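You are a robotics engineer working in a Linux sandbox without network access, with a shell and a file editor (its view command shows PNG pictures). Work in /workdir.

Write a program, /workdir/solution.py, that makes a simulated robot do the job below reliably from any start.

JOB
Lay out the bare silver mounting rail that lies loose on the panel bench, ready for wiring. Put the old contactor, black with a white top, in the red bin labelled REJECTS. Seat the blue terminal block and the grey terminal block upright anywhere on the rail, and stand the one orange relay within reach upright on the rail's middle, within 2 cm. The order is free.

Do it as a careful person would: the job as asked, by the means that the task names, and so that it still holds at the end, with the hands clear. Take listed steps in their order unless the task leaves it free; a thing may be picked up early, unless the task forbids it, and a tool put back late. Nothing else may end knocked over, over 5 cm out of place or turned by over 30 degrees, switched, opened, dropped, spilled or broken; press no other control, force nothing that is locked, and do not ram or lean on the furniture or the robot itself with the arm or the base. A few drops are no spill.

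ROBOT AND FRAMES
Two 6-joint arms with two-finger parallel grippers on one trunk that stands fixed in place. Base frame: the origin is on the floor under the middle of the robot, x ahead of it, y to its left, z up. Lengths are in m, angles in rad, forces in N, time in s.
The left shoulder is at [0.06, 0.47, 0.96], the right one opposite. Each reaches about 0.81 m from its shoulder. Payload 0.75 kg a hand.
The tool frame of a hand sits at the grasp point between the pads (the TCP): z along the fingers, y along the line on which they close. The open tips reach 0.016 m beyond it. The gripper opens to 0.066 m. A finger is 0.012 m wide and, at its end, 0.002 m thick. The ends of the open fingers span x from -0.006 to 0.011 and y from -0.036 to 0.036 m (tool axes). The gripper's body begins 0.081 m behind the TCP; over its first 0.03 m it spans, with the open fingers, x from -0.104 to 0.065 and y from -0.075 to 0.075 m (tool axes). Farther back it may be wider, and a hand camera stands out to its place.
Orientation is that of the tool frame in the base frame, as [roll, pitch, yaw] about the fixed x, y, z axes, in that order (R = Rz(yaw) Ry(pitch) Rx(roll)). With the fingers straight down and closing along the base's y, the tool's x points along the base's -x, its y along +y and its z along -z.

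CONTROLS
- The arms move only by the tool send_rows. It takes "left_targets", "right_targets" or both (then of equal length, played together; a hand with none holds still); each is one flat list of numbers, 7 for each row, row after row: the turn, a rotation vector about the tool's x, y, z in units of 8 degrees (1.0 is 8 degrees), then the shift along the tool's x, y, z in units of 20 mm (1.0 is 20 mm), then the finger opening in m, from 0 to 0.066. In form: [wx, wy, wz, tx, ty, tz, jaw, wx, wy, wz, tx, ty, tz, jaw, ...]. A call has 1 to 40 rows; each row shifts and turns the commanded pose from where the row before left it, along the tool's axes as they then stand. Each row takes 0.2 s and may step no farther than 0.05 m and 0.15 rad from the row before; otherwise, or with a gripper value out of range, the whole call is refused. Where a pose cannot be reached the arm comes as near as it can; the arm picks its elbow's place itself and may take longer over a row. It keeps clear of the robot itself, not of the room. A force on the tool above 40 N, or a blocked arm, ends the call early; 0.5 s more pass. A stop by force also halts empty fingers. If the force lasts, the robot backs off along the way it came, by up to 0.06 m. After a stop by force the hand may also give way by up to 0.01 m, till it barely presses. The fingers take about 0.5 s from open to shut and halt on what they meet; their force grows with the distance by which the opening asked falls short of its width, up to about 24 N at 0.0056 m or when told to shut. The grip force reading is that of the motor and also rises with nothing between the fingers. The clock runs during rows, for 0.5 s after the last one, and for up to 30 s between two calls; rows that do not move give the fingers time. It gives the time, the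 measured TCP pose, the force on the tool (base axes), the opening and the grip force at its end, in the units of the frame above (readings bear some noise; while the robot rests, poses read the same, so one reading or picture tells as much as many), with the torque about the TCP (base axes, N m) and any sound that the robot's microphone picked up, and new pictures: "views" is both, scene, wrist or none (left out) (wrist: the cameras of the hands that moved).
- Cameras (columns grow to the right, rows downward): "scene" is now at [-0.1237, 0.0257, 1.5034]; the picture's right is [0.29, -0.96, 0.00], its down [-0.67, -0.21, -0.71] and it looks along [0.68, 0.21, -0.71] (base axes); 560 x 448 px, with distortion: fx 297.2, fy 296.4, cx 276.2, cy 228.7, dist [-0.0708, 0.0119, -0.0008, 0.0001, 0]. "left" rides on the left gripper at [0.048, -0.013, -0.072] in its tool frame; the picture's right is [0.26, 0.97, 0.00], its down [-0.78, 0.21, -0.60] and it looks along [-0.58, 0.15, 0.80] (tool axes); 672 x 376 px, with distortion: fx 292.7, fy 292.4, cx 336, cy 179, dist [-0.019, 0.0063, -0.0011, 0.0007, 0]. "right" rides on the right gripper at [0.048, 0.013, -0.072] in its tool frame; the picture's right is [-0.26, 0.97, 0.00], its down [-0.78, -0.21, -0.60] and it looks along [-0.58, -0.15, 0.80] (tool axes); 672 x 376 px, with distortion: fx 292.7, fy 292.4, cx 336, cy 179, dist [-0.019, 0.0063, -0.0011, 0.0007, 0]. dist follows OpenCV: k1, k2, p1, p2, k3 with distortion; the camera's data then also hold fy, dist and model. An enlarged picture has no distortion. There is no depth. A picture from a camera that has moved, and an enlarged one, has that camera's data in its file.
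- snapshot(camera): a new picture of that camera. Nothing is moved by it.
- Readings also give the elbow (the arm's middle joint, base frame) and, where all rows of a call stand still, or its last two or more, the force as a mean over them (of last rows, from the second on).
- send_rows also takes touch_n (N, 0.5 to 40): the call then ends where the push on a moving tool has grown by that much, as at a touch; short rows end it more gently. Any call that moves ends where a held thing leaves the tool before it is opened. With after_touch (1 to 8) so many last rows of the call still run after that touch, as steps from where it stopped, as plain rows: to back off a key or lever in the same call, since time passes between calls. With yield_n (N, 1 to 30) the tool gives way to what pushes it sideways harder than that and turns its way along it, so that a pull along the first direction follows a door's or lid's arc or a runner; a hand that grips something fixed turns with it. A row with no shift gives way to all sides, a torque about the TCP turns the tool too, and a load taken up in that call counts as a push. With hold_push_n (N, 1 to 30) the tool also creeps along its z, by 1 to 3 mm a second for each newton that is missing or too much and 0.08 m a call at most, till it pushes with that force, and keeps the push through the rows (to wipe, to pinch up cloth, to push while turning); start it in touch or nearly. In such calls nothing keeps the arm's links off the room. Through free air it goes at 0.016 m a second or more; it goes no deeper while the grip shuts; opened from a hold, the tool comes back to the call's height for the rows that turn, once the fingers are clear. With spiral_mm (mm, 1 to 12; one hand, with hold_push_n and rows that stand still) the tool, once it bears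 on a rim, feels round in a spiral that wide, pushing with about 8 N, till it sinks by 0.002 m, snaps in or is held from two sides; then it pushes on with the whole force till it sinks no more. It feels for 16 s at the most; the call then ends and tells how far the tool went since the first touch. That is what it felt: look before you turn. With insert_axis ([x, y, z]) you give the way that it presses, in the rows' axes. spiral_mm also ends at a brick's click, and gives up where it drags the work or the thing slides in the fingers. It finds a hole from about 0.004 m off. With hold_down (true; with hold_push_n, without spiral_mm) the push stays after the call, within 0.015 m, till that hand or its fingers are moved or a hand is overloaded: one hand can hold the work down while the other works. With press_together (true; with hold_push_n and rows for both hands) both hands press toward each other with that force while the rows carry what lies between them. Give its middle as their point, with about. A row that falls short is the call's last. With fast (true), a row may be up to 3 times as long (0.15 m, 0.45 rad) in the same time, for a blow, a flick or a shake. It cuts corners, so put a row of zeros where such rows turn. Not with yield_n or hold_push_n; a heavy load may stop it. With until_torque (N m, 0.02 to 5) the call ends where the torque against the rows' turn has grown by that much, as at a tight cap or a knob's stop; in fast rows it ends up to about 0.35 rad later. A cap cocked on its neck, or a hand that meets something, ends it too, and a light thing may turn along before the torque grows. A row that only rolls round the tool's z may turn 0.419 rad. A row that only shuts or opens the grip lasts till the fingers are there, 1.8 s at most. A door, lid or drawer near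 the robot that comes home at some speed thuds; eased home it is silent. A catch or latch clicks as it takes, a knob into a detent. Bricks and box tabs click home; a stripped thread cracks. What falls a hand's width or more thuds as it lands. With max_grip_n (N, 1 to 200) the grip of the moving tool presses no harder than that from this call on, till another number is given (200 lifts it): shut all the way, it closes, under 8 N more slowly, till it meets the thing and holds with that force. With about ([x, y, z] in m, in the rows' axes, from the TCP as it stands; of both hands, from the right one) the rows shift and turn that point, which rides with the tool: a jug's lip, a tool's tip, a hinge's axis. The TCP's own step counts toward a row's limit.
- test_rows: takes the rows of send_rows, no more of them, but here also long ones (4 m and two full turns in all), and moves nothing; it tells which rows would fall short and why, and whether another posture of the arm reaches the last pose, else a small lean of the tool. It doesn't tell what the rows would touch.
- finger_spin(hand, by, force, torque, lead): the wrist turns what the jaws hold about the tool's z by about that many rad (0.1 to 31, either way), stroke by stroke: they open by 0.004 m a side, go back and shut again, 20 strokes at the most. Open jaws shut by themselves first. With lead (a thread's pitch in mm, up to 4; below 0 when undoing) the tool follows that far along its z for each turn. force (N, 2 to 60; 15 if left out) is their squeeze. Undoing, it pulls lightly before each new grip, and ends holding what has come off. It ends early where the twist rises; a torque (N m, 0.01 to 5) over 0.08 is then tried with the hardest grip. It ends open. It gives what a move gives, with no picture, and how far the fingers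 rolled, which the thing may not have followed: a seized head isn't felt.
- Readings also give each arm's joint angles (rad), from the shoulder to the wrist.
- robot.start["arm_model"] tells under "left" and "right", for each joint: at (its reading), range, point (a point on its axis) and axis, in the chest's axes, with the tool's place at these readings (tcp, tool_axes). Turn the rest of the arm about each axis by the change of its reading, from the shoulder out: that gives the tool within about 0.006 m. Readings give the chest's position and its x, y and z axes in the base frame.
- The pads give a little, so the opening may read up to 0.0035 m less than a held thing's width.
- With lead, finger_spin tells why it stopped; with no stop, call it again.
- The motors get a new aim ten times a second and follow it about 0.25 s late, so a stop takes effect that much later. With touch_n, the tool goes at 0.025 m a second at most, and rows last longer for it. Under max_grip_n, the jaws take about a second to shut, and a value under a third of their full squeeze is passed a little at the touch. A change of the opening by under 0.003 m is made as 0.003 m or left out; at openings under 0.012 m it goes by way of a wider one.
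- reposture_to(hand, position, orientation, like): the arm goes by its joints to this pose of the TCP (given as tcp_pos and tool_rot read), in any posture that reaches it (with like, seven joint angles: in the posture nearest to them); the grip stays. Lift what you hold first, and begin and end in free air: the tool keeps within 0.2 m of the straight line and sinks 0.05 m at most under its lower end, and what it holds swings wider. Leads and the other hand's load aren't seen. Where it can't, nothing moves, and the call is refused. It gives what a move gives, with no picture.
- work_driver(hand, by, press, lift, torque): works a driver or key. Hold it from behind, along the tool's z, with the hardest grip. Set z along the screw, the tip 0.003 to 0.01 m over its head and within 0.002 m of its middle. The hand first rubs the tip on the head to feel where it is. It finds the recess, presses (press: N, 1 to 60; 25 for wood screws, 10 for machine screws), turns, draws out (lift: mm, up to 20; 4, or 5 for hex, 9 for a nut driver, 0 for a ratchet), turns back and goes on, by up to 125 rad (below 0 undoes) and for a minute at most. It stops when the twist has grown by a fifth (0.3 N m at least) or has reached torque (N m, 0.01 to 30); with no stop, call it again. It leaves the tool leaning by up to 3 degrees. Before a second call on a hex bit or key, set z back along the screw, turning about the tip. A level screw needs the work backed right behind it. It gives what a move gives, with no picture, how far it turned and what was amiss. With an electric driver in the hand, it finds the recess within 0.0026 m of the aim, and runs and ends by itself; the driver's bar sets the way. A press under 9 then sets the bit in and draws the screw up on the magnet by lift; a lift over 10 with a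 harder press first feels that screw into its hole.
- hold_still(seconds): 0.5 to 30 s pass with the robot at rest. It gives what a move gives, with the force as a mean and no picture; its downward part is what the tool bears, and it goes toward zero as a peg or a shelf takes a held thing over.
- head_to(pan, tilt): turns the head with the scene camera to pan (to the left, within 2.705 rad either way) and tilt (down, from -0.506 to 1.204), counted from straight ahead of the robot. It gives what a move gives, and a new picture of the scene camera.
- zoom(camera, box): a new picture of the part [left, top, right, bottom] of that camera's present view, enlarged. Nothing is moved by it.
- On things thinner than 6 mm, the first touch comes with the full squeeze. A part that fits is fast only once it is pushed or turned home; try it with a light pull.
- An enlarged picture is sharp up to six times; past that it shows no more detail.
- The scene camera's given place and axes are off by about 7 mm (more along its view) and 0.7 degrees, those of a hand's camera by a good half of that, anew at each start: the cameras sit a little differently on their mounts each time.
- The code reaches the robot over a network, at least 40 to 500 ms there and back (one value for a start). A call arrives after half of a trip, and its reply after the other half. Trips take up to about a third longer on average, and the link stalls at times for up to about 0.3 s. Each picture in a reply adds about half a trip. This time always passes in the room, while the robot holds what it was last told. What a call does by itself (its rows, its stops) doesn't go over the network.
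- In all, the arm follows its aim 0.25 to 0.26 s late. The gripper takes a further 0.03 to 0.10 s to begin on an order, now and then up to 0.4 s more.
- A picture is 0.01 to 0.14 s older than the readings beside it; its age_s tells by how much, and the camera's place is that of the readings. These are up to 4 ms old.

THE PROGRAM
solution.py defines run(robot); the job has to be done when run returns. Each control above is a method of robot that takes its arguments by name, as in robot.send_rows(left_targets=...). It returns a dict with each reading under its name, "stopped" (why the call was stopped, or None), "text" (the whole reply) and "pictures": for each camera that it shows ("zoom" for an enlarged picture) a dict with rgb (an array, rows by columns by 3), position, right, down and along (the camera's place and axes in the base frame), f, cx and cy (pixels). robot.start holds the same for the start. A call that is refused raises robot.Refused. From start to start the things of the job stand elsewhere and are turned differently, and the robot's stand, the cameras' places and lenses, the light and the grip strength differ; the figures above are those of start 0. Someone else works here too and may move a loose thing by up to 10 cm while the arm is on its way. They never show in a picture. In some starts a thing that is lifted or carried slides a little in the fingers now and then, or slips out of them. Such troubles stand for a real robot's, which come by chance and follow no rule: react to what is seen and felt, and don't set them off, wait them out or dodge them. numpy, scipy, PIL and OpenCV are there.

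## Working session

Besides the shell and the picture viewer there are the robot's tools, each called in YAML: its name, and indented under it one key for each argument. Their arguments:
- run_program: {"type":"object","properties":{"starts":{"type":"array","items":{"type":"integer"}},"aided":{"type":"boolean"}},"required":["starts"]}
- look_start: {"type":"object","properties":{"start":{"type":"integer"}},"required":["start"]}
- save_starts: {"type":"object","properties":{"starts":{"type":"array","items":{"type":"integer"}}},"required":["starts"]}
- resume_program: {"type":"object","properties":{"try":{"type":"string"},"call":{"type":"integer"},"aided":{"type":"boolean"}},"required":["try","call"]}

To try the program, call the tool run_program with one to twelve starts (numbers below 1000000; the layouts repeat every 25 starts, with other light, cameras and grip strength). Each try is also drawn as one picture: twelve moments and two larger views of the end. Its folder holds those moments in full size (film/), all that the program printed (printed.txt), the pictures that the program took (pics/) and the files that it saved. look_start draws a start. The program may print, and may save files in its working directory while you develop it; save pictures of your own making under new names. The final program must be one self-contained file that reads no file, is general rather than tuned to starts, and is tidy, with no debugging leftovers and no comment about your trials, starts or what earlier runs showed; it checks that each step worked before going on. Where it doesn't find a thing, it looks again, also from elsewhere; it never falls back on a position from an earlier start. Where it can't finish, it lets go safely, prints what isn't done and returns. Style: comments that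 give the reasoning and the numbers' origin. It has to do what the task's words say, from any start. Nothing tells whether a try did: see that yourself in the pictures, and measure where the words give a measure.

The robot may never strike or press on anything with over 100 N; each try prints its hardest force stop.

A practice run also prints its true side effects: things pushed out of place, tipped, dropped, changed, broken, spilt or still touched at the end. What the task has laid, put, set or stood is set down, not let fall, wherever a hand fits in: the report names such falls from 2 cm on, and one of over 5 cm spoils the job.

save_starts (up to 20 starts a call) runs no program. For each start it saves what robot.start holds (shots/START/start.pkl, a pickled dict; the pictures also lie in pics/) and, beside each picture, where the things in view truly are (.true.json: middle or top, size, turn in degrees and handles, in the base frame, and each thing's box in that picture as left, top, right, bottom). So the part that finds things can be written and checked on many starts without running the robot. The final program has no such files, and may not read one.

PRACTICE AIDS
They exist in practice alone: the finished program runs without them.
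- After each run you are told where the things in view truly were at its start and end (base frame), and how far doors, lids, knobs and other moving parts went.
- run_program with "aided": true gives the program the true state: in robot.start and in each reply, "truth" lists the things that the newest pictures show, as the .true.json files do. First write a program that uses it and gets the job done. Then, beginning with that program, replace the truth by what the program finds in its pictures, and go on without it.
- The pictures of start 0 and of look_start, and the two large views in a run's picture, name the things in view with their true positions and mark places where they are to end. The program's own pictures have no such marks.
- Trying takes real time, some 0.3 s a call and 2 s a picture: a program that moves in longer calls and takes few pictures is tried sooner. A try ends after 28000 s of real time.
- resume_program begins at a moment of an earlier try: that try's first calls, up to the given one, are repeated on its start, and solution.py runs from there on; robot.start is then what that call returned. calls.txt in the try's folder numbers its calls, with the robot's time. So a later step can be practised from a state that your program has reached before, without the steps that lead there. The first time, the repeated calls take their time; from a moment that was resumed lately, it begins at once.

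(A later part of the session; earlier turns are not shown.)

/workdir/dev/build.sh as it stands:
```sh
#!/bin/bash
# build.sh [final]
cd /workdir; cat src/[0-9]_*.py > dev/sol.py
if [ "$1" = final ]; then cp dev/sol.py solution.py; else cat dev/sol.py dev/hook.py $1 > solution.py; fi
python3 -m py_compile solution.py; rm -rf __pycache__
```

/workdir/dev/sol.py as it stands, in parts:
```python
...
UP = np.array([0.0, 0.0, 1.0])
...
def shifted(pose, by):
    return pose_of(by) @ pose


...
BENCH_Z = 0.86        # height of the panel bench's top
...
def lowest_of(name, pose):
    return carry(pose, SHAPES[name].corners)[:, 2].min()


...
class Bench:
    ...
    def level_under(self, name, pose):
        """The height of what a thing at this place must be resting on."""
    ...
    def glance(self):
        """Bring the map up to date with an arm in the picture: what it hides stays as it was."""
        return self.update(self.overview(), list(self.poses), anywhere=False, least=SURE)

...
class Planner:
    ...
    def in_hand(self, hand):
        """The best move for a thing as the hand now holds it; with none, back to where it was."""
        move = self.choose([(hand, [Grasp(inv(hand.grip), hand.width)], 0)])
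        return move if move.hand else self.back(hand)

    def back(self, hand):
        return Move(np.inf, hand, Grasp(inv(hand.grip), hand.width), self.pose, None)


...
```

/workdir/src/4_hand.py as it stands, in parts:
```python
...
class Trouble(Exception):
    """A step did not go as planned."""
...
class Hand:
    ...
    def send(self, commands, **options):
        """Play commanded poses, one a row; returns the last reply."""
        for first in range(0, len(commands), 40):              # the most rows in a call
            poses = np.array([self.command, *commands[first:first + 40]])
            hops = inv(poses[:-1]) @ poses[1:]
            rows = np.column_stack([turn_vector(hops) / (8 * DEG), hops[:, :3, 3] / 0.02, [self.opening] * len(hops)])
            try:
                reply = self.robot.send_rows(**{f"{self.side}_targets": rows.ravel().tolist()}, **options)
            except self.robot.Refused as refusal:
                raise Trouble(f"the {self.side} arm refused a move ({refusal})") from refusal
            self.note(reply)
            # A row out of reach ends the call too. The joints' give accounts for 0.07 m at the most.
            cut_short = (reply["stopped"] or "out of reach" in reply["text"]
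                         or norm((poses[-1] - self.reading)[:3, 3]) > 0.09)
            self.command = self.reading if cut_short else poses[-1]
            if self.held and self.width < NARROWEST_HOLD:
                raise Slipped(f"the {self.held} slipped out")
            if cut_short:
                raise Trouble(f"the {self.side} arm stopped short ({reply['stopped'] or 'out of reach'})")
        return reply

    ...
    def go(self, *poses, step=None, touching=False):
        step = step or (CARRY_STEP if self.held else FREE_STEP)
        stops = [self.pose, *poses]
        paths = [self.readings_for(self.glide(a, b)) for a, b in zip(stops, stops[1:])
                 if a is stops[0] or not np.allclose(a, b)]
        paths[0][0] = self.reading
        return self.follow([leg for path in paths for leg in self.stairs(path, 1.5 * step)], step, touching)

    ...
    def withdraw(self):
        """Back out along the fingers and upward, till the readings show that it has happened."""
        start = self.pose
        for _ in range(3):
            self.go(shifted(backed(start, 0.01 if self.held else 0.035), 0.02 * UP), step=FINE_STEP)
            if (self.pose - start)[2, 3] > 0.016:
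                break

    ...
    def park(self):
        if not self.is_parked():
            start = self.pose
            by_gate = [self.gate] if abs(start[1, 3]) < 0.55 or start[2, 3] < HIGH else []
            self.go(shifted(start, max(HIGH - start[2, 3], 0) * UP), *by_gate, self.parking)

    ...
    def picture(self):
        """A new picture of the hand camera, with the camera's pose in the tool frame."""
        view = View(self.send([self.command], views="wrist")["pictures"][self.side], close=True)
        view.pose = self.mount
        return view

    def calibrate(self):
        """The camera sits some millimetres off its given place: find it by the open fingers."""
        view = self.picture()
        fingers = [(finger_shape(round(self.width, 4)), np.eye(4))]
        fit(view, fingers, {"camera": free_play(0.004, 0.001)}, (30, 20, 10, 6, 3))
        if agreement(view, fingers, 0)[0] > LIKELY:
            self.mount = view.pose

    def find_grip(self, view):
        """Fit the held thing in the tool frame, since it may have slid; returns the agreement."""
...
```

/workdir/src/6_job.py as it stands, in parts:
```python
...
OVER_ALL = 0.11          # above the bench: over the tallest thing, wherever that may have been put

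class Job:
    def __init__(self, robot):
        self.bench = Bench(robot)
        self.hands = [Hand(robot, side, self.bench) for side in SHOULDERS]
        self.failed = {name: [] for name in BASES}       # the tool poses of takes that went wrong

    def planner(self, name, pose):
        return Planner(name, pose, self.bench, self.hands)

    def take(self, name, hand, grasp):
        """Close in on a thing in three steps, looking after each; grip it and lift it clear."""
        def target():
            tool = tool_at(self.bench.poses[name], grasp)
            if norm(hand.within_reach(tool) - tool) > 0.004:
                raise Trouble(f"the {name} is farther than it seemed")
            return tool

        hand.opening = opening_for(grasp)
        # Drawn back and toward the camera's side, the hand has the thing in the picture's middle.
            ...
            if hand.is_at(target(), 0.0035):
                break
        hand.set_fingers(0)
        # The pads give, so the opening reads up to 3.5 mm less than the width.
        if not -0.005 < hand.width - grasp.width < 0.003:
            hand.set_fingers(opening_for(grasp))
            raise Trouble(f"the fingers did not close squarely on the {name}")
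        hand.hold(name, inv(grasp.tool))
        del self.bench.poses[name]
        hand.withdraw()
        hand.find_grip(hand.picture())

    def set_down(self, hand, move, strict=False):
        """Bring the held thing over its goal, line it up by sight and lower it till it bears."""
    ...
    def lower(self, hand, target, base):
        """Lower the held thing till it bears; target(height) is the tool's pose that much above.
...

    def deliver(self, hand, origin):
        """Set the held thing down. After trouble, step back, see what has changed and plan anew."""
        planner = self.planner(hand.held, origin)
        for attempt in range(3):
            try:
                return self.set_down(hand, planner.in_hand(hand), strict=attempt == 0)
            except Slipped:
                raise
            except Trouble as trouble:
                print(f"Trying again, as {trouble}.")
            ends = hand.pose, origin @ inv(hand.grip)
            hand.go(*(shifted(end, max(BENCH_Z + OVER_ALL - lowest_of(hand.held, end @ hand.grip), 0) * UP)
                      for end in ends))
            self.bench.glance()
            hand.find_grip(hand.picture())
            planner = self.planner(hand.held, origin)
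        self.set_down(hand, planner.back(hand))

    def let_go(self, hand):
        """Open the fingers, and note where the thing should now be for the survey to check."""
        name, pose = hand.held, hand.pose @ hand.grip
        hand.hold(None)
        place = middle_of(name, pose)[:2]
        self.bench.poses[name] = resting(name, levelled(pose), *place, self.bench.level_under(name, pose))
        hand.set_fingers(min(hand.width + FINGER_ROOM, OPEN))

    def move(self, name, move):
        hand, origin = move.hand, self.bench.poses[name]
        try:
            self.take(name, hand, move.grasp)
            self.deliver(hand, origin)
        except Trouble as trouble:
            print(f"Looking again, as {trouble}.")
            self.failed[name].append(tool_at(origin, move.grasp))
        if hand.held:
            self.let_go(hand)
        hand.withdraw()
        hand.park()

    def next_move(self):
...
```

```bash
cd /workdir; python3 - <<'E'
import re
p='src/6_job.py'; s=open(p).read()
s=s.replace('''        """Close in on a thing in three steps, looking after each; grip it and lift it clear."""''','''        """Close in on a thing in three steps, looking after each, and grip it."""''')
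s=s.replace('''        del self.bench.poses[name]
        hand.withdraw()
        hand.find_grip(hand.picture())
''','''        del self.bench.poses[name]
''')
a=s.index('    def deliver(self'); b=s.index('    def let_go(self')
s=s[:a]+'''    def step_back(self, hand, origin):
        """Carry the held thing high over where it came from, and see what has changed on the bench."""
        hand.go(*(shifted(end, max(BENCH_Z + OVER_ALL - lowest_of(hand.held, end @ hand.grip), 0) * UP)
                  for end in (hand.pose, origin @ inv(hand.grip))))
        self.bench.glance()

    def deliver(self, hand, origin):
        """Lift the gripped thing and set it down: as planned anew after each trouble, at last where it was."""
        for attempt in range(5):
            try:
                if attempt:
                    self.step_back(hand, origin)
                else:
                    hand.withdraw()
                hand.find_grip(hand.picture())
                planner = self.planner(hand.held, origin)
                return self.set_down(hand, planner.in_hand(hand) if attempt < 3 else planner.back(hand), not attempt)
            except Slipped:
                raise
            except Trouble as trouble:
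                print(f"Trying again, as {trouble}.")
        # With nothing else left it is lowered where it hangs, so that it is never let fall.
        pose = hand.pose @ hand.grip
        down = shifted(hand.pose, (self.bench.level_under(hand.held, pose) - lowest_of(hand.held, pose)) * UP)
        self.lower(hand, lambda height: shifted(down, height * UP), None)

'''+s[b:]
s=s.replace('''        hand.withdraw()
        hand.park()
''','''        persist(hand.withdraw)
        persist(hand.park)
''')
s=s.replace('''            hand.park()
            hand.calibrate()''','''            persist(hand.park)
            hand.calibrate()''')
s=s.replace('''class Job:
''','''def persist(retreat):
    """A move away from everything meets nothing; where friction has stopped it, it is taken up again."""
    for _ in range(5):
        try:
            return retreat()
        except Trouble as trouble:
            print(f"Going on, though {trouble}.")
    retreat()


class Job:
''')
open(p,'w').write(s)
p='src/4_hand.py'; s=open(p).read()
s=s.replace('''raise Trouble(f"the {self.side} arm stopped short ({reply['stopped'] or 'out of reach'})")''','''raise Trouble(f"the {self.side} arm {'was stopped' if reply['stopped'] else 'fell short'}")''')
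open(p,'w').write(s)
E
dev/build.sh; grep -n "" runs/012_start120/dev.txt | sed -n '/MOVE relay/,/MOVE grey/p' | cut -c1-210 | grep -v "    go" | head -70
```

```text
51:MOVE relay right cost 2.8 w35 gc0 skew 0 tilt 30 reach 0.443 -> rail [517.8 -22.1]
53:  look17 relay far  dp [1.2 0.6 0.7] dr [0.3 1.3 0.9] rela0.99/101 fing1.00/115
55:  look18 relay   dp [-0.1  1.  -0.7] dr [0.1 0.  0.1] rela0.94/143 fing1.00/115
57:  look19 relay   dp [-0.2  0.4  0.4] dr [0.1 0.1 0.1] rela0.96/164 fing1.00/115
59:  look20 relay   dp [-0.6  0.7  0. ] dr [ 0.3 -0.1  0. ] rela0.88/214 fing1.00/115
60:  fingers 0 -> 35.0
62: SET cost 1.8 rail [517.8 -22.1]
64:  look21 rail far FAIL dp [8.1 3.3 3.2] dr [ 0.1  0.2 -0.6] bin0.89/36 rail0.14/37 fing0.99/56 held0.10/214 dgrip [0. 0. 0.] [-0. -0.  0.] low 45.2 lean 1.3
65: TROUBLE(set) the rail is not where it was
67: SET cost 1.8 rail [517.8 -22.1]
68: TROUBLE(set) the relay slipped out
69:  fingers 24 -> 23.9
72:survey22 bin 0.99 706,183,0 y80 l0 | blue 1.00 601,86,-0 y148 l0 | rail 1.00 518,-22,-0 y46 l0 | grey 1.00 646,9,-0 y169 l0 | cont 0.87 668,171,3 y137 l0 DONE | rela 0.82 519,-306,0 y-75 l90  2s
73:MOVE relay right cost 89.7 w35 gc0 skew 0 tilt 7 reach 0.444 -> None [ 549.4 -115.2]
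75:  look23 relay far  dp [ 0.9 -5.  -4.6] dr [-0.2 -2.  -0.8] rela0.99/100 fing1.00/115
77:  look24 relay   dp [0.1 0.4 1. ] dr [-0.  -0.2 -0. ] rela0.88/146 fing1.00/115
79:  look25 relay   dp [ 0.3  0.3 -0.6] dr [-0.  -0.2  0. ] rela0.99/163 fing1.00/115
81:  look26 relay   dp [ 0.6  0.1 -0.3] dr [-0.3  0.  -0.1] rela0.97/223 fing1.00/103
82:  fingers 0 -> 35.0
84: SET cost 90.8 None [ 549.4 -115.2]
86:  look27 None far  dp [ 1.4  4.  -1. ] dr [-0.8  1.5 -0.3] bin1.00/35 rail1.00/32 grey0.98/55 fing1.00/61 held0.91/205 dgrip [0.4 0.2 3.9] [ 0.1  2.3 -0.1] low 39.9 lean 85.5
88:  look28 None   dp [0.3 0.3 1.7] dr [ 0.   0.2 -0. ] bin1.00/27 rail1.00/30 grey0.98/57 fing1.00/61 held0.94/204 dgrip [ 0. -0. -0.] [0.  0.1 0. ] low 23.1 lean 89.3
90:  look29 None   dp [-0.2 -0.4 -0.8] dr [-0.   0.1  0. ] bin0.89/18 rail1.00/22 grey0.97/60 fing1.00/61 held0.93/204 dgrip [ 0. -0. -0.] [ 0. -0.  0.] low 10.7 lean 89.2
92:  look30 None   dp [ 0.   0.4 -0.1] dr [ 0.1 -0.1  0. ] grey0.98/62 fing1.00/60 held0.91/201 dgrip [ 0.1 -0.   0.9] [-0.3  1.9  0.1] low -0.8 lean 88.5
94:  look31 None   dp [0.1 0.1 0.3] dr [ 0.1 -0.1  0. ] bin0.88/16 grey0.98/59 fing0.97/60 held0.92/202 dgrip [0. 0. 0.] [-0.1  0.2  0. ] low 0.9 lean 90.6
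95:  fingers 59 -> 59.3
98:survey32 bin 0.99 706,183,0 y80 l0 | blue 1.00 601,86,-0 y148 l0 | rail 1.00 518,-22,-0 y46 l0 | grey 1.00 646,9,-0 y169 l0 | cont 0.87 668,171,3 y137 l0 DONE | rela 0.89 548,-118,-0 y-40 l90  1s
99:MOVE relay right cost 22.8 w35 gc0 skew 0 tilt -37 reach 0.449 -> None [ 568. -136.]
101:  look33 relay far  dp [-3.5 -6.2 -2.5] dr [-0.5  0.4 -0.2] rail1.00/80 rela0.75/106 fing1.00/115
103:  look34 relay   dp [0.2 0.1 0.7] dr [-0.1  0.1 -0. ] rail1.00/85 rela0.82/139 fing0.99/115
107:  look35 relay   dp [ 0.1  0.  -0.7] dr [ 0.2  0.  -0.1] rail1.00/86 rela0.86/161 fing0.99/115
109:  look36 relay   dp [0.1 0.9 0.3] dr [ 0.1  0.  -0. ] rail1.00/92 rela0.75/227 fing0.99/115
110:  fingers 0 -> 35.0
112: SET cost 1.4 rail [517.2 -22.2]
114:  look37 rail far  dp [2.2 6.2 0.8] dr [ 0.4 -0.7  0.2] bin0.61/31 rail1.00/52 cont0.85/20 fing1.00/72 held0.66/210 dgrip [-0.1  0.1 -0.8] [-0.5 -0.9 -0.3] low 51.0 lean 0.9
116:  look38 rail   dp [ 0.1  0.4 -0.2] dr [-0.  -0.1  0.1] bin0.43/38 rail1.00/30 cont0.94/16 fing1.00/72 held0.54/209 dgrip [-0.1  0.2  0.7] [-0.3  0.2 -0.2] low 30.4 lean 0.8
120:  look39 rail   dp [-0.6 -0.4  0.2] dr [-0. -0.  0.] bin0.57/48 rail1.00/27 fing1.00/72 held0.54/208 dgrip [ 1.6 -0.  -0.6] [0.1 6.1 0.2] low 17.4 lean 5.8
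125:  look40 rail   dp [-0.7 -0.9  0.5] dr [0.7 0.4 0.1] bin0.71/37 rail0.95/37 cont1.00/22 fing1.00/67 held0.64/182 dgrip [-2.8  7.7 -5.4] [ 0.3 -4.2 -0.1] low 22.2 lean 3.0
128:  look41 rail   dp [ 0.3 -0.7 -0.1] dr [ 0.3  0.2 -0.1] bin0.72/19 rail1.00/36 fing0.99/56 held0.71/180 dgrip [-5.4 -1.1  1.4] [  0.  -13.3   0.4] low 20.3 lean 14.2
133:  look42 rail   dp [-0.7 -1.8 -1.2] dr [ 0.1 -0.1 -0.2] bin0.72/59 rail1.00/35 grey1.00/16 fing1.00/69 held0.60/174 dgrip [-1.3  0.7 -0.5] [0.4 3.2 0. ] low 24.1 lean 2.7
134: TROUBLE(set) the relay could not be lined up
136: SET cost 17.1 None [ 532. -136.]
138:  look43 None far  dp [ 0.1 -0.5 -2.4] dr [-0.3 -0.1 -0.3] rail1.00/35 fing1.00/51 held0.55/166 dgrip [-0.3 -0.4  1.3] [0.1 0.3 0.2] low 37.4 lean 2.3
140:  look44 None   dp [-0.   0.2  0.2] dr [0.1 0.1 0. ] rail1.00/26 fing1.00/54 held0.56/164 dgrip [-0.2 -0.2  0.4] [0.1 0.2 0.1] low 18.8 lean 1.0
142:  look45 None   dp [ 0.2  0.1 -0. ] dr [ 0. -0.  0.] rail1.00/16 fing1.00/105 held0.92/166 dgrip [-9.1 -4.2 17. ] [-1.2  1.6 -0.8] low -2.8 lean 2.7
144:  look46 None   dp [-0.7 -0.3  0.5] dr [-0.1 -0.  -0. ] rail1.00/36 fing1.00/105 held0.95/164 dgrip [-0.7  0.   0.2] [-0.1 -1.9 -0.3] low 15.4 lean 2.5
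147:  look47 None   dp [0.2 0.  0.2] dr [ 0.  -0.1 -0. ] rail1.00/33 fing1.00/105 held0.95/163 dgrip [-0.  0.  0.] [-0.1 -0.1 -0.1] low 11.4 lean 0.5
149:  look48 None   dp [ 0.1  0.  -0.3] dr [-0.  0. -0.] rail1.00/30 fing0.99/105 held0.95/164 dgrip [-0.  0. -0.] [-0.  0. -0.] low -1.6 lean 0.8
151:  look49 None   dp [-0.   0.2  0.3] dr [ 0.1 -0.1  0. ] rail1.00/25 fing0.98/105 held0.96/165 dgrip [0.5 0.  0.1] [-0.1  0.8  0. ] low -1.7 lean 0.1
153:  look50 None   dp [-0.  -0.1  0.1] dr [-0.1 -0.  -0. ] rail1.00/29 fing1.00/105 held0.96/165 dgrip [ 0.  0. -0.] [-0.  -0.  -0.1] low -1.5 lean 0.3
155:  look51 None   dp [-0.2  0.2  0.2] dr [-0.  0.  0.] rail1.00/29 fing0.99/105 held0.96/164 dgrip [0.6 0.  0.1] [-0.1  0.9  0.1] low -1.4 lean 0.2
156:  fingers 59 -> 59.3
159:survey52 bin 0.99 706,183,0 y80 l0 | blue 1.00 601,86,-0 y148 l0 | rail 1.00 519,-21,0 y46 l0 | grey 1.00 646,9,-0 y169 l0 | cont 0.87 668,171,3 y137 l0 DONE | rela 1.00 534,-135,0 y120 l0  1s
160:MOVE relay right cost 1.8 w35 gc0 skew 0 tilt 30 reach 0.489 -> rail [518.6 -21.3]
162:  look53 relay far  dp [-0.8 -0.4  2. ] dr [-0.3 -0.7  0.8] bin1.00/22 rail1.00/63 grey1.00/27 rela1.00/98 fing1.00/115
164:  look54 relay   dp [0.3 0.4 1. ] dr [0.  0.1 0.1] bin1.00/22 rail1.00/62 grey1.00/26 rela0.99/135 fing1.00/115
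166:  look55 relay   dp [0.5 0.3 0.1] dr [0.1 0.1 0.1] bin1.00/21 rail1.00/61 grey1.00/26 rela0.95/157 fing1.00/115
168:  look56 relay   dp [-0.   0.2  0.7] dr [-0.1  0.1  0.1] bin1.00/26 rail0.97/35 grey0.93/30 rela0.92/214 fing1.00/115
169:  fingers 0 -> 35.0
171: SET cost 1.1 rail [518.4 -21.1]
173:  look57 rail far  dp [ 4.7  5.3 -1.6] dr [-0.4  0.1 -0.7] bin0.85/39 rail1.00/34 fing0.96/55 held0.93/217 dgrip [-0.   0.   0.1] [-0.1  0.1 -0. ] low 46.5 lean 1.0
175:  look58 rail   dp [0.7 0.4 1.3] dr [ 0.1  0.3 -0.1] bin0.71/49 cont0.93/15 fing0.98/55 held0.91/217 dgrip [ 0.  0. -0.] [-0.1  0.1 -0. ] low 30.9 lean 0.6
179:  look59 rail   dp [-3.  -3.  -0.3] dr [ 0.2 -0.1  0.1] bin0.65/61 blue0.64/15 cont1.00/15 fing1.00/55 held0.93/216 dgrip [ 0.1  0.  -0.2] [0.  0.3 0. ] low 16.4 lean 1.1
181:  look60 rail   dp [-1.3 -0.8 -0.2] dr [-0.  -0.2  0. ] bin0.64/54 cont1.00/15 fing0.98/55 held0.94/216 dgrip [ 0. -0.  0.] [0.  0.1 0. ] low 18.8 lean 0.7
183:  look61 rail   dp [-2.7 -2.1  1.2] dr [0.5 0.4 0.2] bin0.90/65 blue0.61/18 cont0.93/16 fing1.00/54 held0.90/217 dgrip [ 0.6  0.1 -0.5] [-0.1  1.3 -0. ] low 8.8 lean 1.4
184:  fingers 59 -> 59.3
187:survey62 bin 0.99 706,183,-0 y80 l0 | blue 1.00 601,86,-0 y148 l0 | rail 1.00 519,-21,0 y46 l0 | grey 0.93 646,9,-0 y169 l0 | cont 0.87 668,171,3 y137 l0 DONE | rela 0.96 517,-23,8 y135 l0 DONE  1s
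188:MOVE grey block left cost 36.3 w16 gc12 skew 0 tilt -45 reach 0.599 -> rail [470.  -71.5]
```

run_program:
  starts: [107,111,114,115,116,119,120,121]

```text
start 107: the program crashed; ended at 166 s after 37 calls; force stops 0; side effects: new contactor is still touched; picture: runs/013_start107/film.png
truly, at the start (base frame, m): contactor middle [0.426, -0.112, 0.9], turned 79.0 degrees; terminal block middle [0.474, 0.125, 0.882], turned 113.0 degrees; mounting rail middle [0.37, -0.013, 0.864], turned 36.0 degrees; terminal block middle [0.574, 0.011, 0.882], turned -90.0 degrees; relay middle [0.629, -0.076, 0.887], turned -63.0 degrees
truly, at the end (base frame, m): contactor middle [0.361, -0.097, 0.933], turned 77.0 degrees; terminal block middle [0.474, 0.125, 0.882], turned 113.0 degrees; mounting rail middle [0.37, -0.013, 0.864], turned 36.0 degrees; terminal block middle [0.574, 0.011, 0.882], turned -90.0 degrees; relay middle [0.629, -0.076, 0.887], turned -63.0 degrees; top panel bench drawer middle [0.649, -0.096, 0.69], slid to 0.0 (shut 0.0, open 0.54)
truly, parts that move: top panel bench drawer slides from 0 (shut) to 540 (open) mm: 0 at the start, 0 to 0 on the way, 0 at the end
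Looking again, as the contactor is not where it was.
Traceback (most recent call last):
  File "solution.py", line 1732, in run
    try: _run(_Spy(robot))
         ~~~~^^^^^^^^^^^^^
  File "solution.py", line 1648, in run
    Job(robot).do()
    ~~~~~~~~~~~~~^^
  File "solution.py", line 1644, in do
    self.move(name, move)
    ~~~~~~~~~^^^^^^^^^^^^
  File "solution.py", line 1668, in <lambda>
    setattr(cls, name, lambda self, *a, **k: f(old, self, *a, **k))
                                             ~^^^^^^^^^^^^^^^^^^^^
  File "solution.py", line 1713, in _
    return old(self, name, m)
  File "solution.py", line 1617, in move
    self.deliver(hand, origin)
    ~~~~~~~~~~~~^^^^^^^^^^^^^^
  File "solution.py", line 1595, in deliver
    return self.set_down(hand, planner.in_hand(hand) if attempt < 3 else planner.back(hand), not attempt)
           ~~~~~~~~~~~~~^^^^^^^^^^^^^^^^^^^^^^^^^^^^^^^^^^^^^^^^^^^^^^^^^^^^^^^^^^^^^^^^^^^^^^^^^^^^^^^^^
  File "solution.py", line 1668, in <lambda>
    setattr(cls, name, lambda self, *a, **k: f(old, self, *a, **k))
                                             ~^^^^^^^^^^^^^^^^^^^^
TypeError: _() takes 4 positional arguments but 5 were given

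start 111: the program crashed; ended at 289 s after 69 calls; force stops 6, the hardest at 40 N; side effects: new contactor is still touched; new contactor was dropped, not set down; contactor was let fall 10 cm into its place; picture: runs/013_start111/film.png
truly, at the start (base frame, m): contactor middle [0.399, -0.082, 0.9], turned 9.0 degrees; rejects bin top [0.636, 0.279, 0.863], turned -34.0 degrees; terminal block middle [0.356, -0.002, 0.882], turned -138.0 degrees; mounting rail middle [0.339, 0.05, 0.864], turned 51.0 degrees; terminal block middle [0.608, -0.03, 0.882], turned 173.0 degrees; relay middle [0.583, -0.218, 0.887], turned 115.0 degrees
truly, at the end (base frame, m): contactor middle [0.431, -0.107, 0.883], turned -37.0 degrees; rejects bin top [0.636, 0.279, 0.863], turned -34.0 degrees; terminal block middle [0.356, -0.002, 0.882], turned -138.0 degrees; mounting rail middle [0.339, 0.05, 0.864], turned 51.0 degrees; terminal block middle [0.608, -0.03, 0.882], turned 173.0 degrees; relay middle [0.583, -0.218, 0.887], turned 115.0 degrees; top panel bench drawer middle [0.649, -0.025, 0.69], slid to 0.0 (shut 0.0, open 0.54); cable gland middle [0.808, 0.058, 0.878], turned -135.0 degrees; rail breaker middle [0.877, -0.184, 0.915], turned -135.0 degrees
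truly, parts that move: top panel bench drawer slides from 0 (shut) to 540 (open) mm: 0 at the start, 0 to 0 on the way, 0 at the end; second panel bench drawer slides from 0 (shut) to 540 (open) mm: 0 at the start, 0 to 0 on the way, 0 at the end
Looking again, as the contactor is not where it was.
Trying again, as the left arm was stopped.
Trying again, as the left arm was stopped.
Trying again, as the left arm was stopped.
Trying again, as the left arm was stopped.
Trying again, as the left arm was stopped.
Looking again, as the left arm was stopped.
Traceback (most recent call last):
  File "solution.py", line 1732, in run
    try: _run(_Spy(robot))
         ~~~~^^^^^^^^^^^^^
  File "solution.py", line 1648, in run
    Job(robot).do()
    ~~~~~~~~~~~~~^^
  File "solution.py", line 1644, in do
    self.move(name, move)
    ~~~~~~~~~^^^^^^^^^^^^
  File "solution.py", line 1668, in <lambda>
    setattr(cls, name, lambda self, *a, **k: f(old, self, *a, **k))
                                             ~^^^^^^^^^^^^^^^^^^^^
  File "solution.py", line 1713, in _
    return old(self, name, m)
  File "solution.py", line 1617, in move
    self.deliver(hand, origin)
    ~~~~~~~~~~~~^^^^^^^^^^^^^^
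  File "solution.py", line 1595, in deliver
    return self.set_down(hand, planner.in_hand(hand) if attempt < 3 else planner.back(hand), not attempt)
           ~~~~~~~~~~~~~^^^^^^^^^^^^^^^^^^^^^^^^^^^^^^^^^^^^^^^^^^^^^^^^^^^^^^^^^^^^^^^^^^^^^^^^^^^^^^^^^
  File "solution.py", line 1668, in <lambda>
    setattr(cls, name, lambda self, *a, **k: f(old, self, *a, **k))
                                             ~^^^^^^^^^^^^^^^^^^^^
TypeError: _() takes 4 positional arguments but 5 were given

start 114: the program crashed; ended at 101 s after 28 calls; force stops 0; side effects: new contactor is still touched; picture: runs/013_start114/film.png
truly, at the start (base frame, m): contactor middle [0.353, -0.084, 0.9], turned 76.0 degrees; rejects bin top [0.671, 0.136, 0.863], turned 61.0 degrees; terminal block middle [0.388, 0.156, 0.882], turned -130.0 degrees; mounting rail middle [0.462, 0.012, 0.864], turned 128.0 degrees; terminal block middle [0.581, 0.017, 0.882], turned 28.0 degrees; relay middle [0.542, -0.119, 0.887], turned -115.0 degrees
truly, at the end (base frame, m): contactor middle [0.353, -0.082, 0.932], turned 75.0 degrees; rejects bin top [0.671, 0.136, 0.863], turned 61.0 degrees; terminal block middle [0.388, 0.156, 0.882], turned -130.0 degrees; mounting rail middle [0.462, 0.012, 0.864], turned 128.0 degrees; terminal block middle [0.581, 0.017, 0.882], turned 28.0 degrees; relay middle [0.542, -0.119, 0.887], turned -115.0 degrees; picking bin middle [0.67, 0.137, 0.895], turned 61.0 degrees; top panel bench drawer middle [0.649, -0.026, 0.69], slid to 0.0 (shut 0.0, open 0.54)
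truly, parts that move: top panel bench drawer slides from 0 (shut) to 540 (open) mm: 0 at the start, 0 to 0 on the way, 0 at the end
Traceback (most recent call last):
  File "solution.py", line 1732, in run
    try: _run(_Spy(robot))
         ~~~~^^^^^^^^^^^^^
  File "solution.py", line 1648, in run
    Job(robot).do()
    ~~~~~~~~~~~~~^^
  File "solution.py", line 1644, in do
    self.move(name, move)
    ~~~~~~~~~^^^^^^^^^^^^
  File "solution.py", line 1668, in <lambda>
    setattr(cls, name, lambda self, *a, **k: f(old, self, *a, **k))
                                             ~^^^^^^^^^^^^^^^^^^^^
  File "solution.py", line 1713, in _
    return old(self, name, m)
  File "solution.py", line 1617, in move
    self.deliver(hand, origin)
    ~~~~~~~~~~~~^^^^^^^^^^^^^^
  File "solution.py", line 1595, in deliver
    return self.set_down(hand, planner.in_hand(hand) if attempt < 3 else planner.back(hand), not attempt)
           ~~~~~~~~~~~~~^^^^^^^^^^^^^^^^^^^^^^^^^^^^^^^^^^^^^^^^^^^^^^^^^^^^^^^^^^^^^^^^^^^^^^^^^^^^^^^^^
  File "solution.py", line 1668, in <lambda>
    setattr(cls, name, lambda self, *a, **k: f(old, self, *a, **k))
                                             ~^^^^^^^^^^^^^^^^^^^^
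TypeError: _() takes 4 positional arguments but 5 were given

start 115: the program crashed; ended at 189 s after 38 calls; force stops 0; side effects: new contactor is still touched; picture: runs/013_start115/film.png
truly, at the start (base frame, m): contactor middle [0.608, -0.075, 0.9], turned -107.0 degrees; terminal block middle [0.44, 0.147, 0.882], turned 116.0 degrees; mounting rail middle [0.453, 0.018, 0.864], turned 155.0 degrees; terminal block middle [0.641, 0.12, 0.882], turned 88.0 degrees; relay middle [0.553, -0.139, 0.887], turned -53.0 degrees
truly, at the end (base frame, m): contactor middle [0.607, -0.083, 0.926], turned -107.0 degrees; terminal block middle [0.44, 0.147, 0.882], turned 116.0 degrees; mounting rail middle [0.453, 0.018, 0.864], turned 155.0 degrees; terminal block middle [0.641, 0.12, 0.882], turned 88.0 degrees; relay middle [0.553, -0.139, 0.887], turned -53.0 degrees; top panel bench drawer middle [0.685, 0.01, 0.69], slid to 0.0 (shut 0.0, open 0.54); rail breaker middle [0.912, -0.148, 0.915], turned -135.0 degrees; marker printer print button middle [0.978, 0.071, 0.918], slid to -0.0 (shut 0.0, open 0.004); cable gland middle [0.916, 0.166, 0.878], turned -135.0 degrees
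truly, parts that move: top panel bench drawer slides from 0 (shut) to 540 (open) mm: 0 at the start, 0 to 0 on the way, 0 at the end; marker printer print button slides from 0 (shut) to 4 (open) mm: -0 at the start, -0 to -0 on the way, -0 at the end; second panel bench drawer slides from 0 (shut) to 540 (open) mm: 0 at the start, 0 to 0 on the way, 0 at the end
Looking again, as the relay is not where it was.
Traceback (most recent call last):
  File "solution.py", line 1732, in run
    try: _run(_Spy(robot))
         ~~~~^^^^^^^^^^^^^
  File "solution.py", line 1648, in run
    Job(robot).do()
    ~~~~~~~~~~~~~^^
  File "solution.py", line 1644, in do
    self.move(name, move)
    ~~~~~~~~~^^^^^^^^^^^^
  File "solution.py", line 1668, in <lambda>
    setattr(cls, name, lambda self, *a, **k: f(old, self, *a, **k))
                                             ~^^^^^^^^^^^^^^^^^^^^
  File "solution.py", line 1713, in _
    return old(self, name, m)
  File "solution.py", line 1617, in move
    self.deliver(hand, origin)
    ~~~~~~~~~~~~^^^^^^^^^^^^^^
  File "solution.py", line 1595, in deliver
    return self.set_down(hand, planner.in_hand(hand) if attempt < 3 else planner.back(hand), not attempt)
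           ~~~~~~~~~~~~~^^^^^^^^^^^^^^^^^^^^^^^^^^^^^^^^^^^^^^^^^^^^^^^^^^^^^^^^^^^^^^^^^^^^^^^^^^^^^^^^^
  File "solution.py", line 1668, in <lambda>
    setattr(cls, name, lambda self, *a, **k: f(old, self, *a, **k))
                                             ~^^^^^^^^^^^^^^^^^^^^
TypeError: _() takes 4 positional arguments but 5 were given

start 116: the program crashed; ended at 79 s after 23 calls; force stops 0; side effects: new contactor is still touched; picture: runs/013_start116/film.png
truly, at the start (base frame, m): contactor middle [0.467, -0.032, 0.9], turned -136.0 degrees; terminal block middle [0.455, 0.074, 0.882], turned -18.0 degrees; mounting rail middle [0.595, 0.131, 0.864], turned -47.0 degrees; terminal block middle [0.66, -0.035, 0.882], turned 154.0 degrees; relay middle [0.532, -0.162, 0.887], turned 23.0 degrees
truly, at the end (base frame, m): contactor middle [0.465, -0.027, 0.925], turned -136.0 degrees; terminal block middle [0.455, 0.074, 0.882], turned -18.0 degrees; mounting rail middle [0.595, 0.131, 0.864], turned -47.0 degrees; terminal block middle [0.66, -0.035, 0.882], turned 154.0 degrees; relay middle [0.532, -0.162, 0.887], turned 23.0 degrees; top panel bench drawer middle [0.649, -0.026, 0.69], slid to 0.0 (shut 0.0, open 0.54); picking bin middle [0.703, 0.255, 0.895], turned 120.0 degrees; cable gland middle [0.859, 0.11, 0.878], turned -135.0 degrees; rail breaker middle [0.877, -0.184, 0.915], turned -135.0 degrees
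truly, parts that move: top panel bench drawer slides from 0 (shut) to 540 (open) mm: 0 at the start, 0 to 0 on the way, 0 at the end; second panel bench drawer slides from 0 (shut) to 540 (open) mm: 0 at the start, 0 to 0 on the way, 0 at the end
Traceback (most recent call last):
  File "solution.py", line 1732, in run
    try: _run(_Spy(robot))
         ~~~~^^^^^^^^^^^^^
  File "solution.py", line 1648, in run
    Job(robot).do()
    ~~~~~~~~~~~~~^^
  File "solution.py", line 1644, in do
    self.move(name, move)
    ~~~~~~~~~^^^^^^^^^^^^
  File "solution.py", line 1668, in <lambda>
    setattr(cls, name, lambda self, *a, **k: f(old, self, *a, **k))
                                             ~^^^^^^^^^^^^^^^^^^^^
  File "solution.py", line 1713, in _
    return old(self, name, m)
  File "solution.py", line 1617, in move
    self.deliver(hand, origin)
    ~~~~~~~~~~~~^^^^^^^^^^^^^^
  File "solution.py", line 1595, in deliver
    return self.set_down(hand, planner.in_hand(hand) if attempt < 3 else planner.back(hand), not attempt)
           ~~~~~~~~~~~~~^^^^^^^^^^^^^^^^^^^^^^^^^^^^^^^^^^^^^^^^^^^^^^^^^^^^^^^^^^^^^^^^^^^^^^^^^^^^^^^^^
  File "solution.py", line 1668, in <lambda>
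    setattr(cls, name, lambda self, *a, **k: f(old, self, *a, **k))
                                             ~^^^^^^^^^^^^^^^^^^^^
TypeError: _() takes 4 positional arguments but 5 were given

start 119: the program crashed; ended at 204 s after 40 calls; force stops 1, the hardest at 40 N; side effects: new contactor is still touched; picture: runs/013_start119/film.png
truly, at the start (base frame, m): contactor middle [0.523, -0.081, 0.9], turned -69.0 degrees; terminal block middle [0.357, -0.019, 0.882], turned -132.0 degrees; mounting rail middle [0.482, -0.01, 0.864], turned 36.0 degrees; terminal block middle [0.574, -0.01, 0.882], turned -163.0 degrees; relay middle [0.536, -0.202, 0.887], turned 178.0 degrees
truly, at the end (base frame, m): contactor middle [0.431, -0.121, 1.022], turned -68.0 degrees; terminal block middle [0.357, -0.019, 0.882], turned -132.0 degrees; mounting rail middle [0.482, -0.01, 0.864], turned 36.0 degrees; terminal block middle [0.574, -0.01, 0.882], turned -163.0 degrees; relay middle [0.536, -0.202, 0.887], turned 178.0 degrees; top panel bench drawer middle [0.649, -0.096, 0.69], slid to 0.0 (shut 0.0, open 0.54); picking bin middle [0.667, 0.183, 0.895], turned -1.0 degrees
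truly, parts that move: top panel bench drawer slides from 0 (shut) to 540 (open) mm: 0 at the start, 0 to 0 on the way, 0 at the end; marker printer print button slides from 0 (shut) to 4 (open) mm: -0 at the start, -0 to -0 on the way, -0 at the end
Looking again, as the contactor is not where it was.
Trying again, as the left arm was stopped.
Traceback (most recent call last):
  File "solution.py", line 1732, in run
    try: _run(_Spy(robot))
         ~~~~^^^^^^^^^^^^^
  File "solution.py", line 1648, in run
    Job(robot).do()
    ~~~~~~~~~~~~~^^
  File "solution.py", line 1644, in do
    self.move(name, move)
    ~~~~~~~~~^^^^^^^^^^^^
  File "solution.py", line 1668, in <lambda>
    setattr(cls, name, lambda self, *a, **k: f(old, self, *a, **k))
                                             ~^^^^^^^^^^^^^^^^^^^^
  File "solution.py", line 1713, in _
    return old(self, name, m)
  File "solution.py", line 1617, in move
    self.deliver(hand, origin)
    ~~~~~~~~~~~~^^^^^^^^^^^^^^
  File "solution.py", line 1595, in deliver
    return self.set_down(hand, planner.in_hand(hand) if attempt < 3 else planner.back(hand), not attempt)
           ~~~~~~~~~~~~~^^^^^^^^^^^^^^^^^^^^^^^^^^^^^^^^^^^^^^^^^^^^^^^^^^^^^^^^^^^^^^^^^^^^^^^^^^^^^^^^^
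  File "solution.py", line 1668, in <lambda>
    setattr(cls, name, lambda self, *a, **k: f(old, self, *a, **k))
                                             ~^^^^^^^^^^^^^^^^^^^^
TypeError: _() takes 4 positional arguments but 5 were given

start 120: the program crashed; ended at 81 s after 22 calls; force stops 0; side effects: new contactor is still touched; picture: runs/013_start120/film.png
truly, at the start (base frame, m): contactor middle [0.612, -0.177, 0.9], turned 147.0 degrees; terminal block middle [0.594, 0.082, 0.882], turned -32.0 degrees; mounting rail middle [0.511, -0.024, 0.864], turned -134.0 degrees; terminal block middle [0.637, 0.005, 0.882], turned -12.0 degrees; relay middle [0.535, -0.322, 0.887], turned -114.0 degrees
truly, at the end (base frame, m): contactor middle [0.607, -0.182, 0.926], turned 147.0 degrees; terminal block middle [0.594, 0.082, 0.882], turned -32.0 degrees; mounting rail middle [0.511, -0.024, 0.864], turned -134.0 degrees; terminal block middle [0.637, 0.005, 0.882], turned -12.0 degrees; relay middle [0.535, -0.322, 0.887], turned -114.0 degrees; top panel bench drawer middle [0.649, -0.167, 0.69], slid to 0.0 (shut 0.0, open 0.54); rail breaker middle [0.877, -0.325, 0.915], turned -135.0 degrees; marker printer print button middle [0.943, -0.106, 0.918], slid to -0.0 (shut 0.0, open 0.004); cable gland middle [0.893, 0.002, 0.878], turned -135.0 degrees; picking bin middle [0.704, 0.178, 0.895], turned 81.0 degrees; marker printer power switch middle [0.991, -0.046, 0.91], turned to -0.0 degrees (shut 0.0, open 50.0); second panel bench drawer middle [0.649, -0.167, 0.517], slid to 0.0 (shut 0.0, open 0.54)
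truly, parts that move: top panel bench drawer slides from 0 (shut) to 540 (open) mm: 0 at the start, 0 to 0 on the way, 0 at the end; marker printer print button slides from 0 (shut) to 4 (open) mm: -0 at the start, -0 to -0 on the way, -0 at the end; marker printer power switch turns from 0 (shut) to 50 (open) degrees: -0 at the start, -0 to -0 on the way, -0 at the end; second panel bench drawer slides from 0 (shut) to 540 (open) mm: 0 at the start, 0 to 0 on the way, 0 at the end
Traceback (most recent call last):
  File "solution.py", line 1732, in run
    try: _run(_Spy(robot))
         ~~~~^^^^^^^^^^^^^
  File "solution.py", line 1648, in run
    Job(robot).do()
    ~~~~~~~~~~~~~^^
  File "solution.py", line 1644, in do
    self.move(name, move)
    ~~~~~~~~~^^^^^^^^^^^^
  File "solution.py", line 1668, in <lambda>
    setattr(cls, name, lambda self, *a, **k: f(old, self, *a, **k))
                                             ~^^^^^^^^^^^^^^^^^^^^
  File "solution.py", line 1713, in _
    return old(self, name, m)
  File "solution.py", line 1617, in move
    self.deliver(hand, origin)
    ~~~~~~~~~~~~^^^^^^^^^^^^^^
  File "solution.py", line 1595, in deliver
    return self.set_down(hand, planner.in_hand(hand) if attempt < 3 else planner.back(hand), not attempt)
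           ~~~~~~~~~~~~~^^^^^^^^^^^^^^^^^^^^^^^^^^^^^^^^^^^^^^^^^^^^^^^^^^^^^^^^^^^^^^^^^^^^^^^^^^^^^^^^^
  File "solution.py", line 1668, in <lambda>
    setattr(cls, name, lambda self, *a, **k: f(old, self, *a, **k))
                                             ~^^^^^^^^^^^^^^^^^^^^
TypeError: _() takes 4 positional arguments but 5 were given

start 121: the program crashed; ended at 92 s after 23 calls; force stops 0; side effects: new contactor is still touched; picture: runs/013_start121/film.png
truly, at the start (base frame, m): contactor middle [0.468, 0.001, 0.9], turned 94.0 degrees; terminal block middle [0.358, 0.033, 0.882], turned -35.0 degrees; mounting rail middle [0.486, 0.165, 0.864], turned -28.0 degrees; terminal block middle [0.665, 0.062, 0.882], turned -43.0 degrees; relay middle [0.62, -0.134, 0.887], turned -76.0 degrees
truly, at the end (base frame, m): contactor middle [0.467, 0.004, 0.93], turned 94.0 degrees; terminal block middle [0.358, 0.033, 0.882], turned -35.0 degrees; mounting rail middle [0.486, 0.165, 0.864], turned -28.0 degrees; terminal block middle [0.665, 0.062, 0.882], turned -43.0 degrees; relay middle [0.62, -0.134, 0.887], turned -76.0 degrees; top panel bench drawer middle [0.649, -0.026, 0.69], slid to 0.0 (shut 0.0, open 0.54); picking bin middle [0.692, 0.323, 0.895], turned 37.0 degrees; cable gland middle [0.85, 0.1, 0.878], turned -135.0 degrees
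truly, parts that move: top panel bench drawer slides from 0 (shut) to 540 (open) mm: 0 at the start, 0 to 0 on the way, 0 at the end
Traceback (most recent call last):
  File "solution.py", line 1732, in run
    try: _run(_Spy(robot))
         ~~~~^^^^^^^^^^^^^
  File "solution.py", line 1648, in run
    Job(robot).do()
    ~~~~~~~~~~~~~^^
  File "solution.py", line 1644, in do
    self.move(name, move)
    ~~~~~~~~~^^^^^^^^^^^^
  File "solution.py", line 1668, in <lambda>
    setattr(cls, name, lambda self, *a, **k: f(old, self, *a, **k))
                                             ~^^^^^^^^^^^^^^^^^^^^
  File "solution.py", line 1713, in _
    return old(self, name, m)
  File "solution.py", line 1617, in move
    self.deliver(hand, origin)
    ~~~~~~~~~~~~^^^^^^^^^^^^^^
  File "solution.py", line 1595, in deliver
    return self.set_down(hand, planner.in_hand(hand) if attempt < 3 else planner.back(hand), not attempt)
           ~~~~~~~~~~~~~^^^^^^^^^^^^^^^^^^^^^^^^^^^^^^^^^^^^^^^^^^^^^^^^^^^^^^^^^^^^^^^^^^^^^^^^^^^^^^^^^
  File "solution.py", line 1668, in <lambda>
    setattr(cls, name, lambda self, *a, **k: f(old, self, *a, **k))
                                             ~^^^^^^^^^^^^^^^^^^^^
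TypeError: _() takes 4 positional arguments but 5 were given
```

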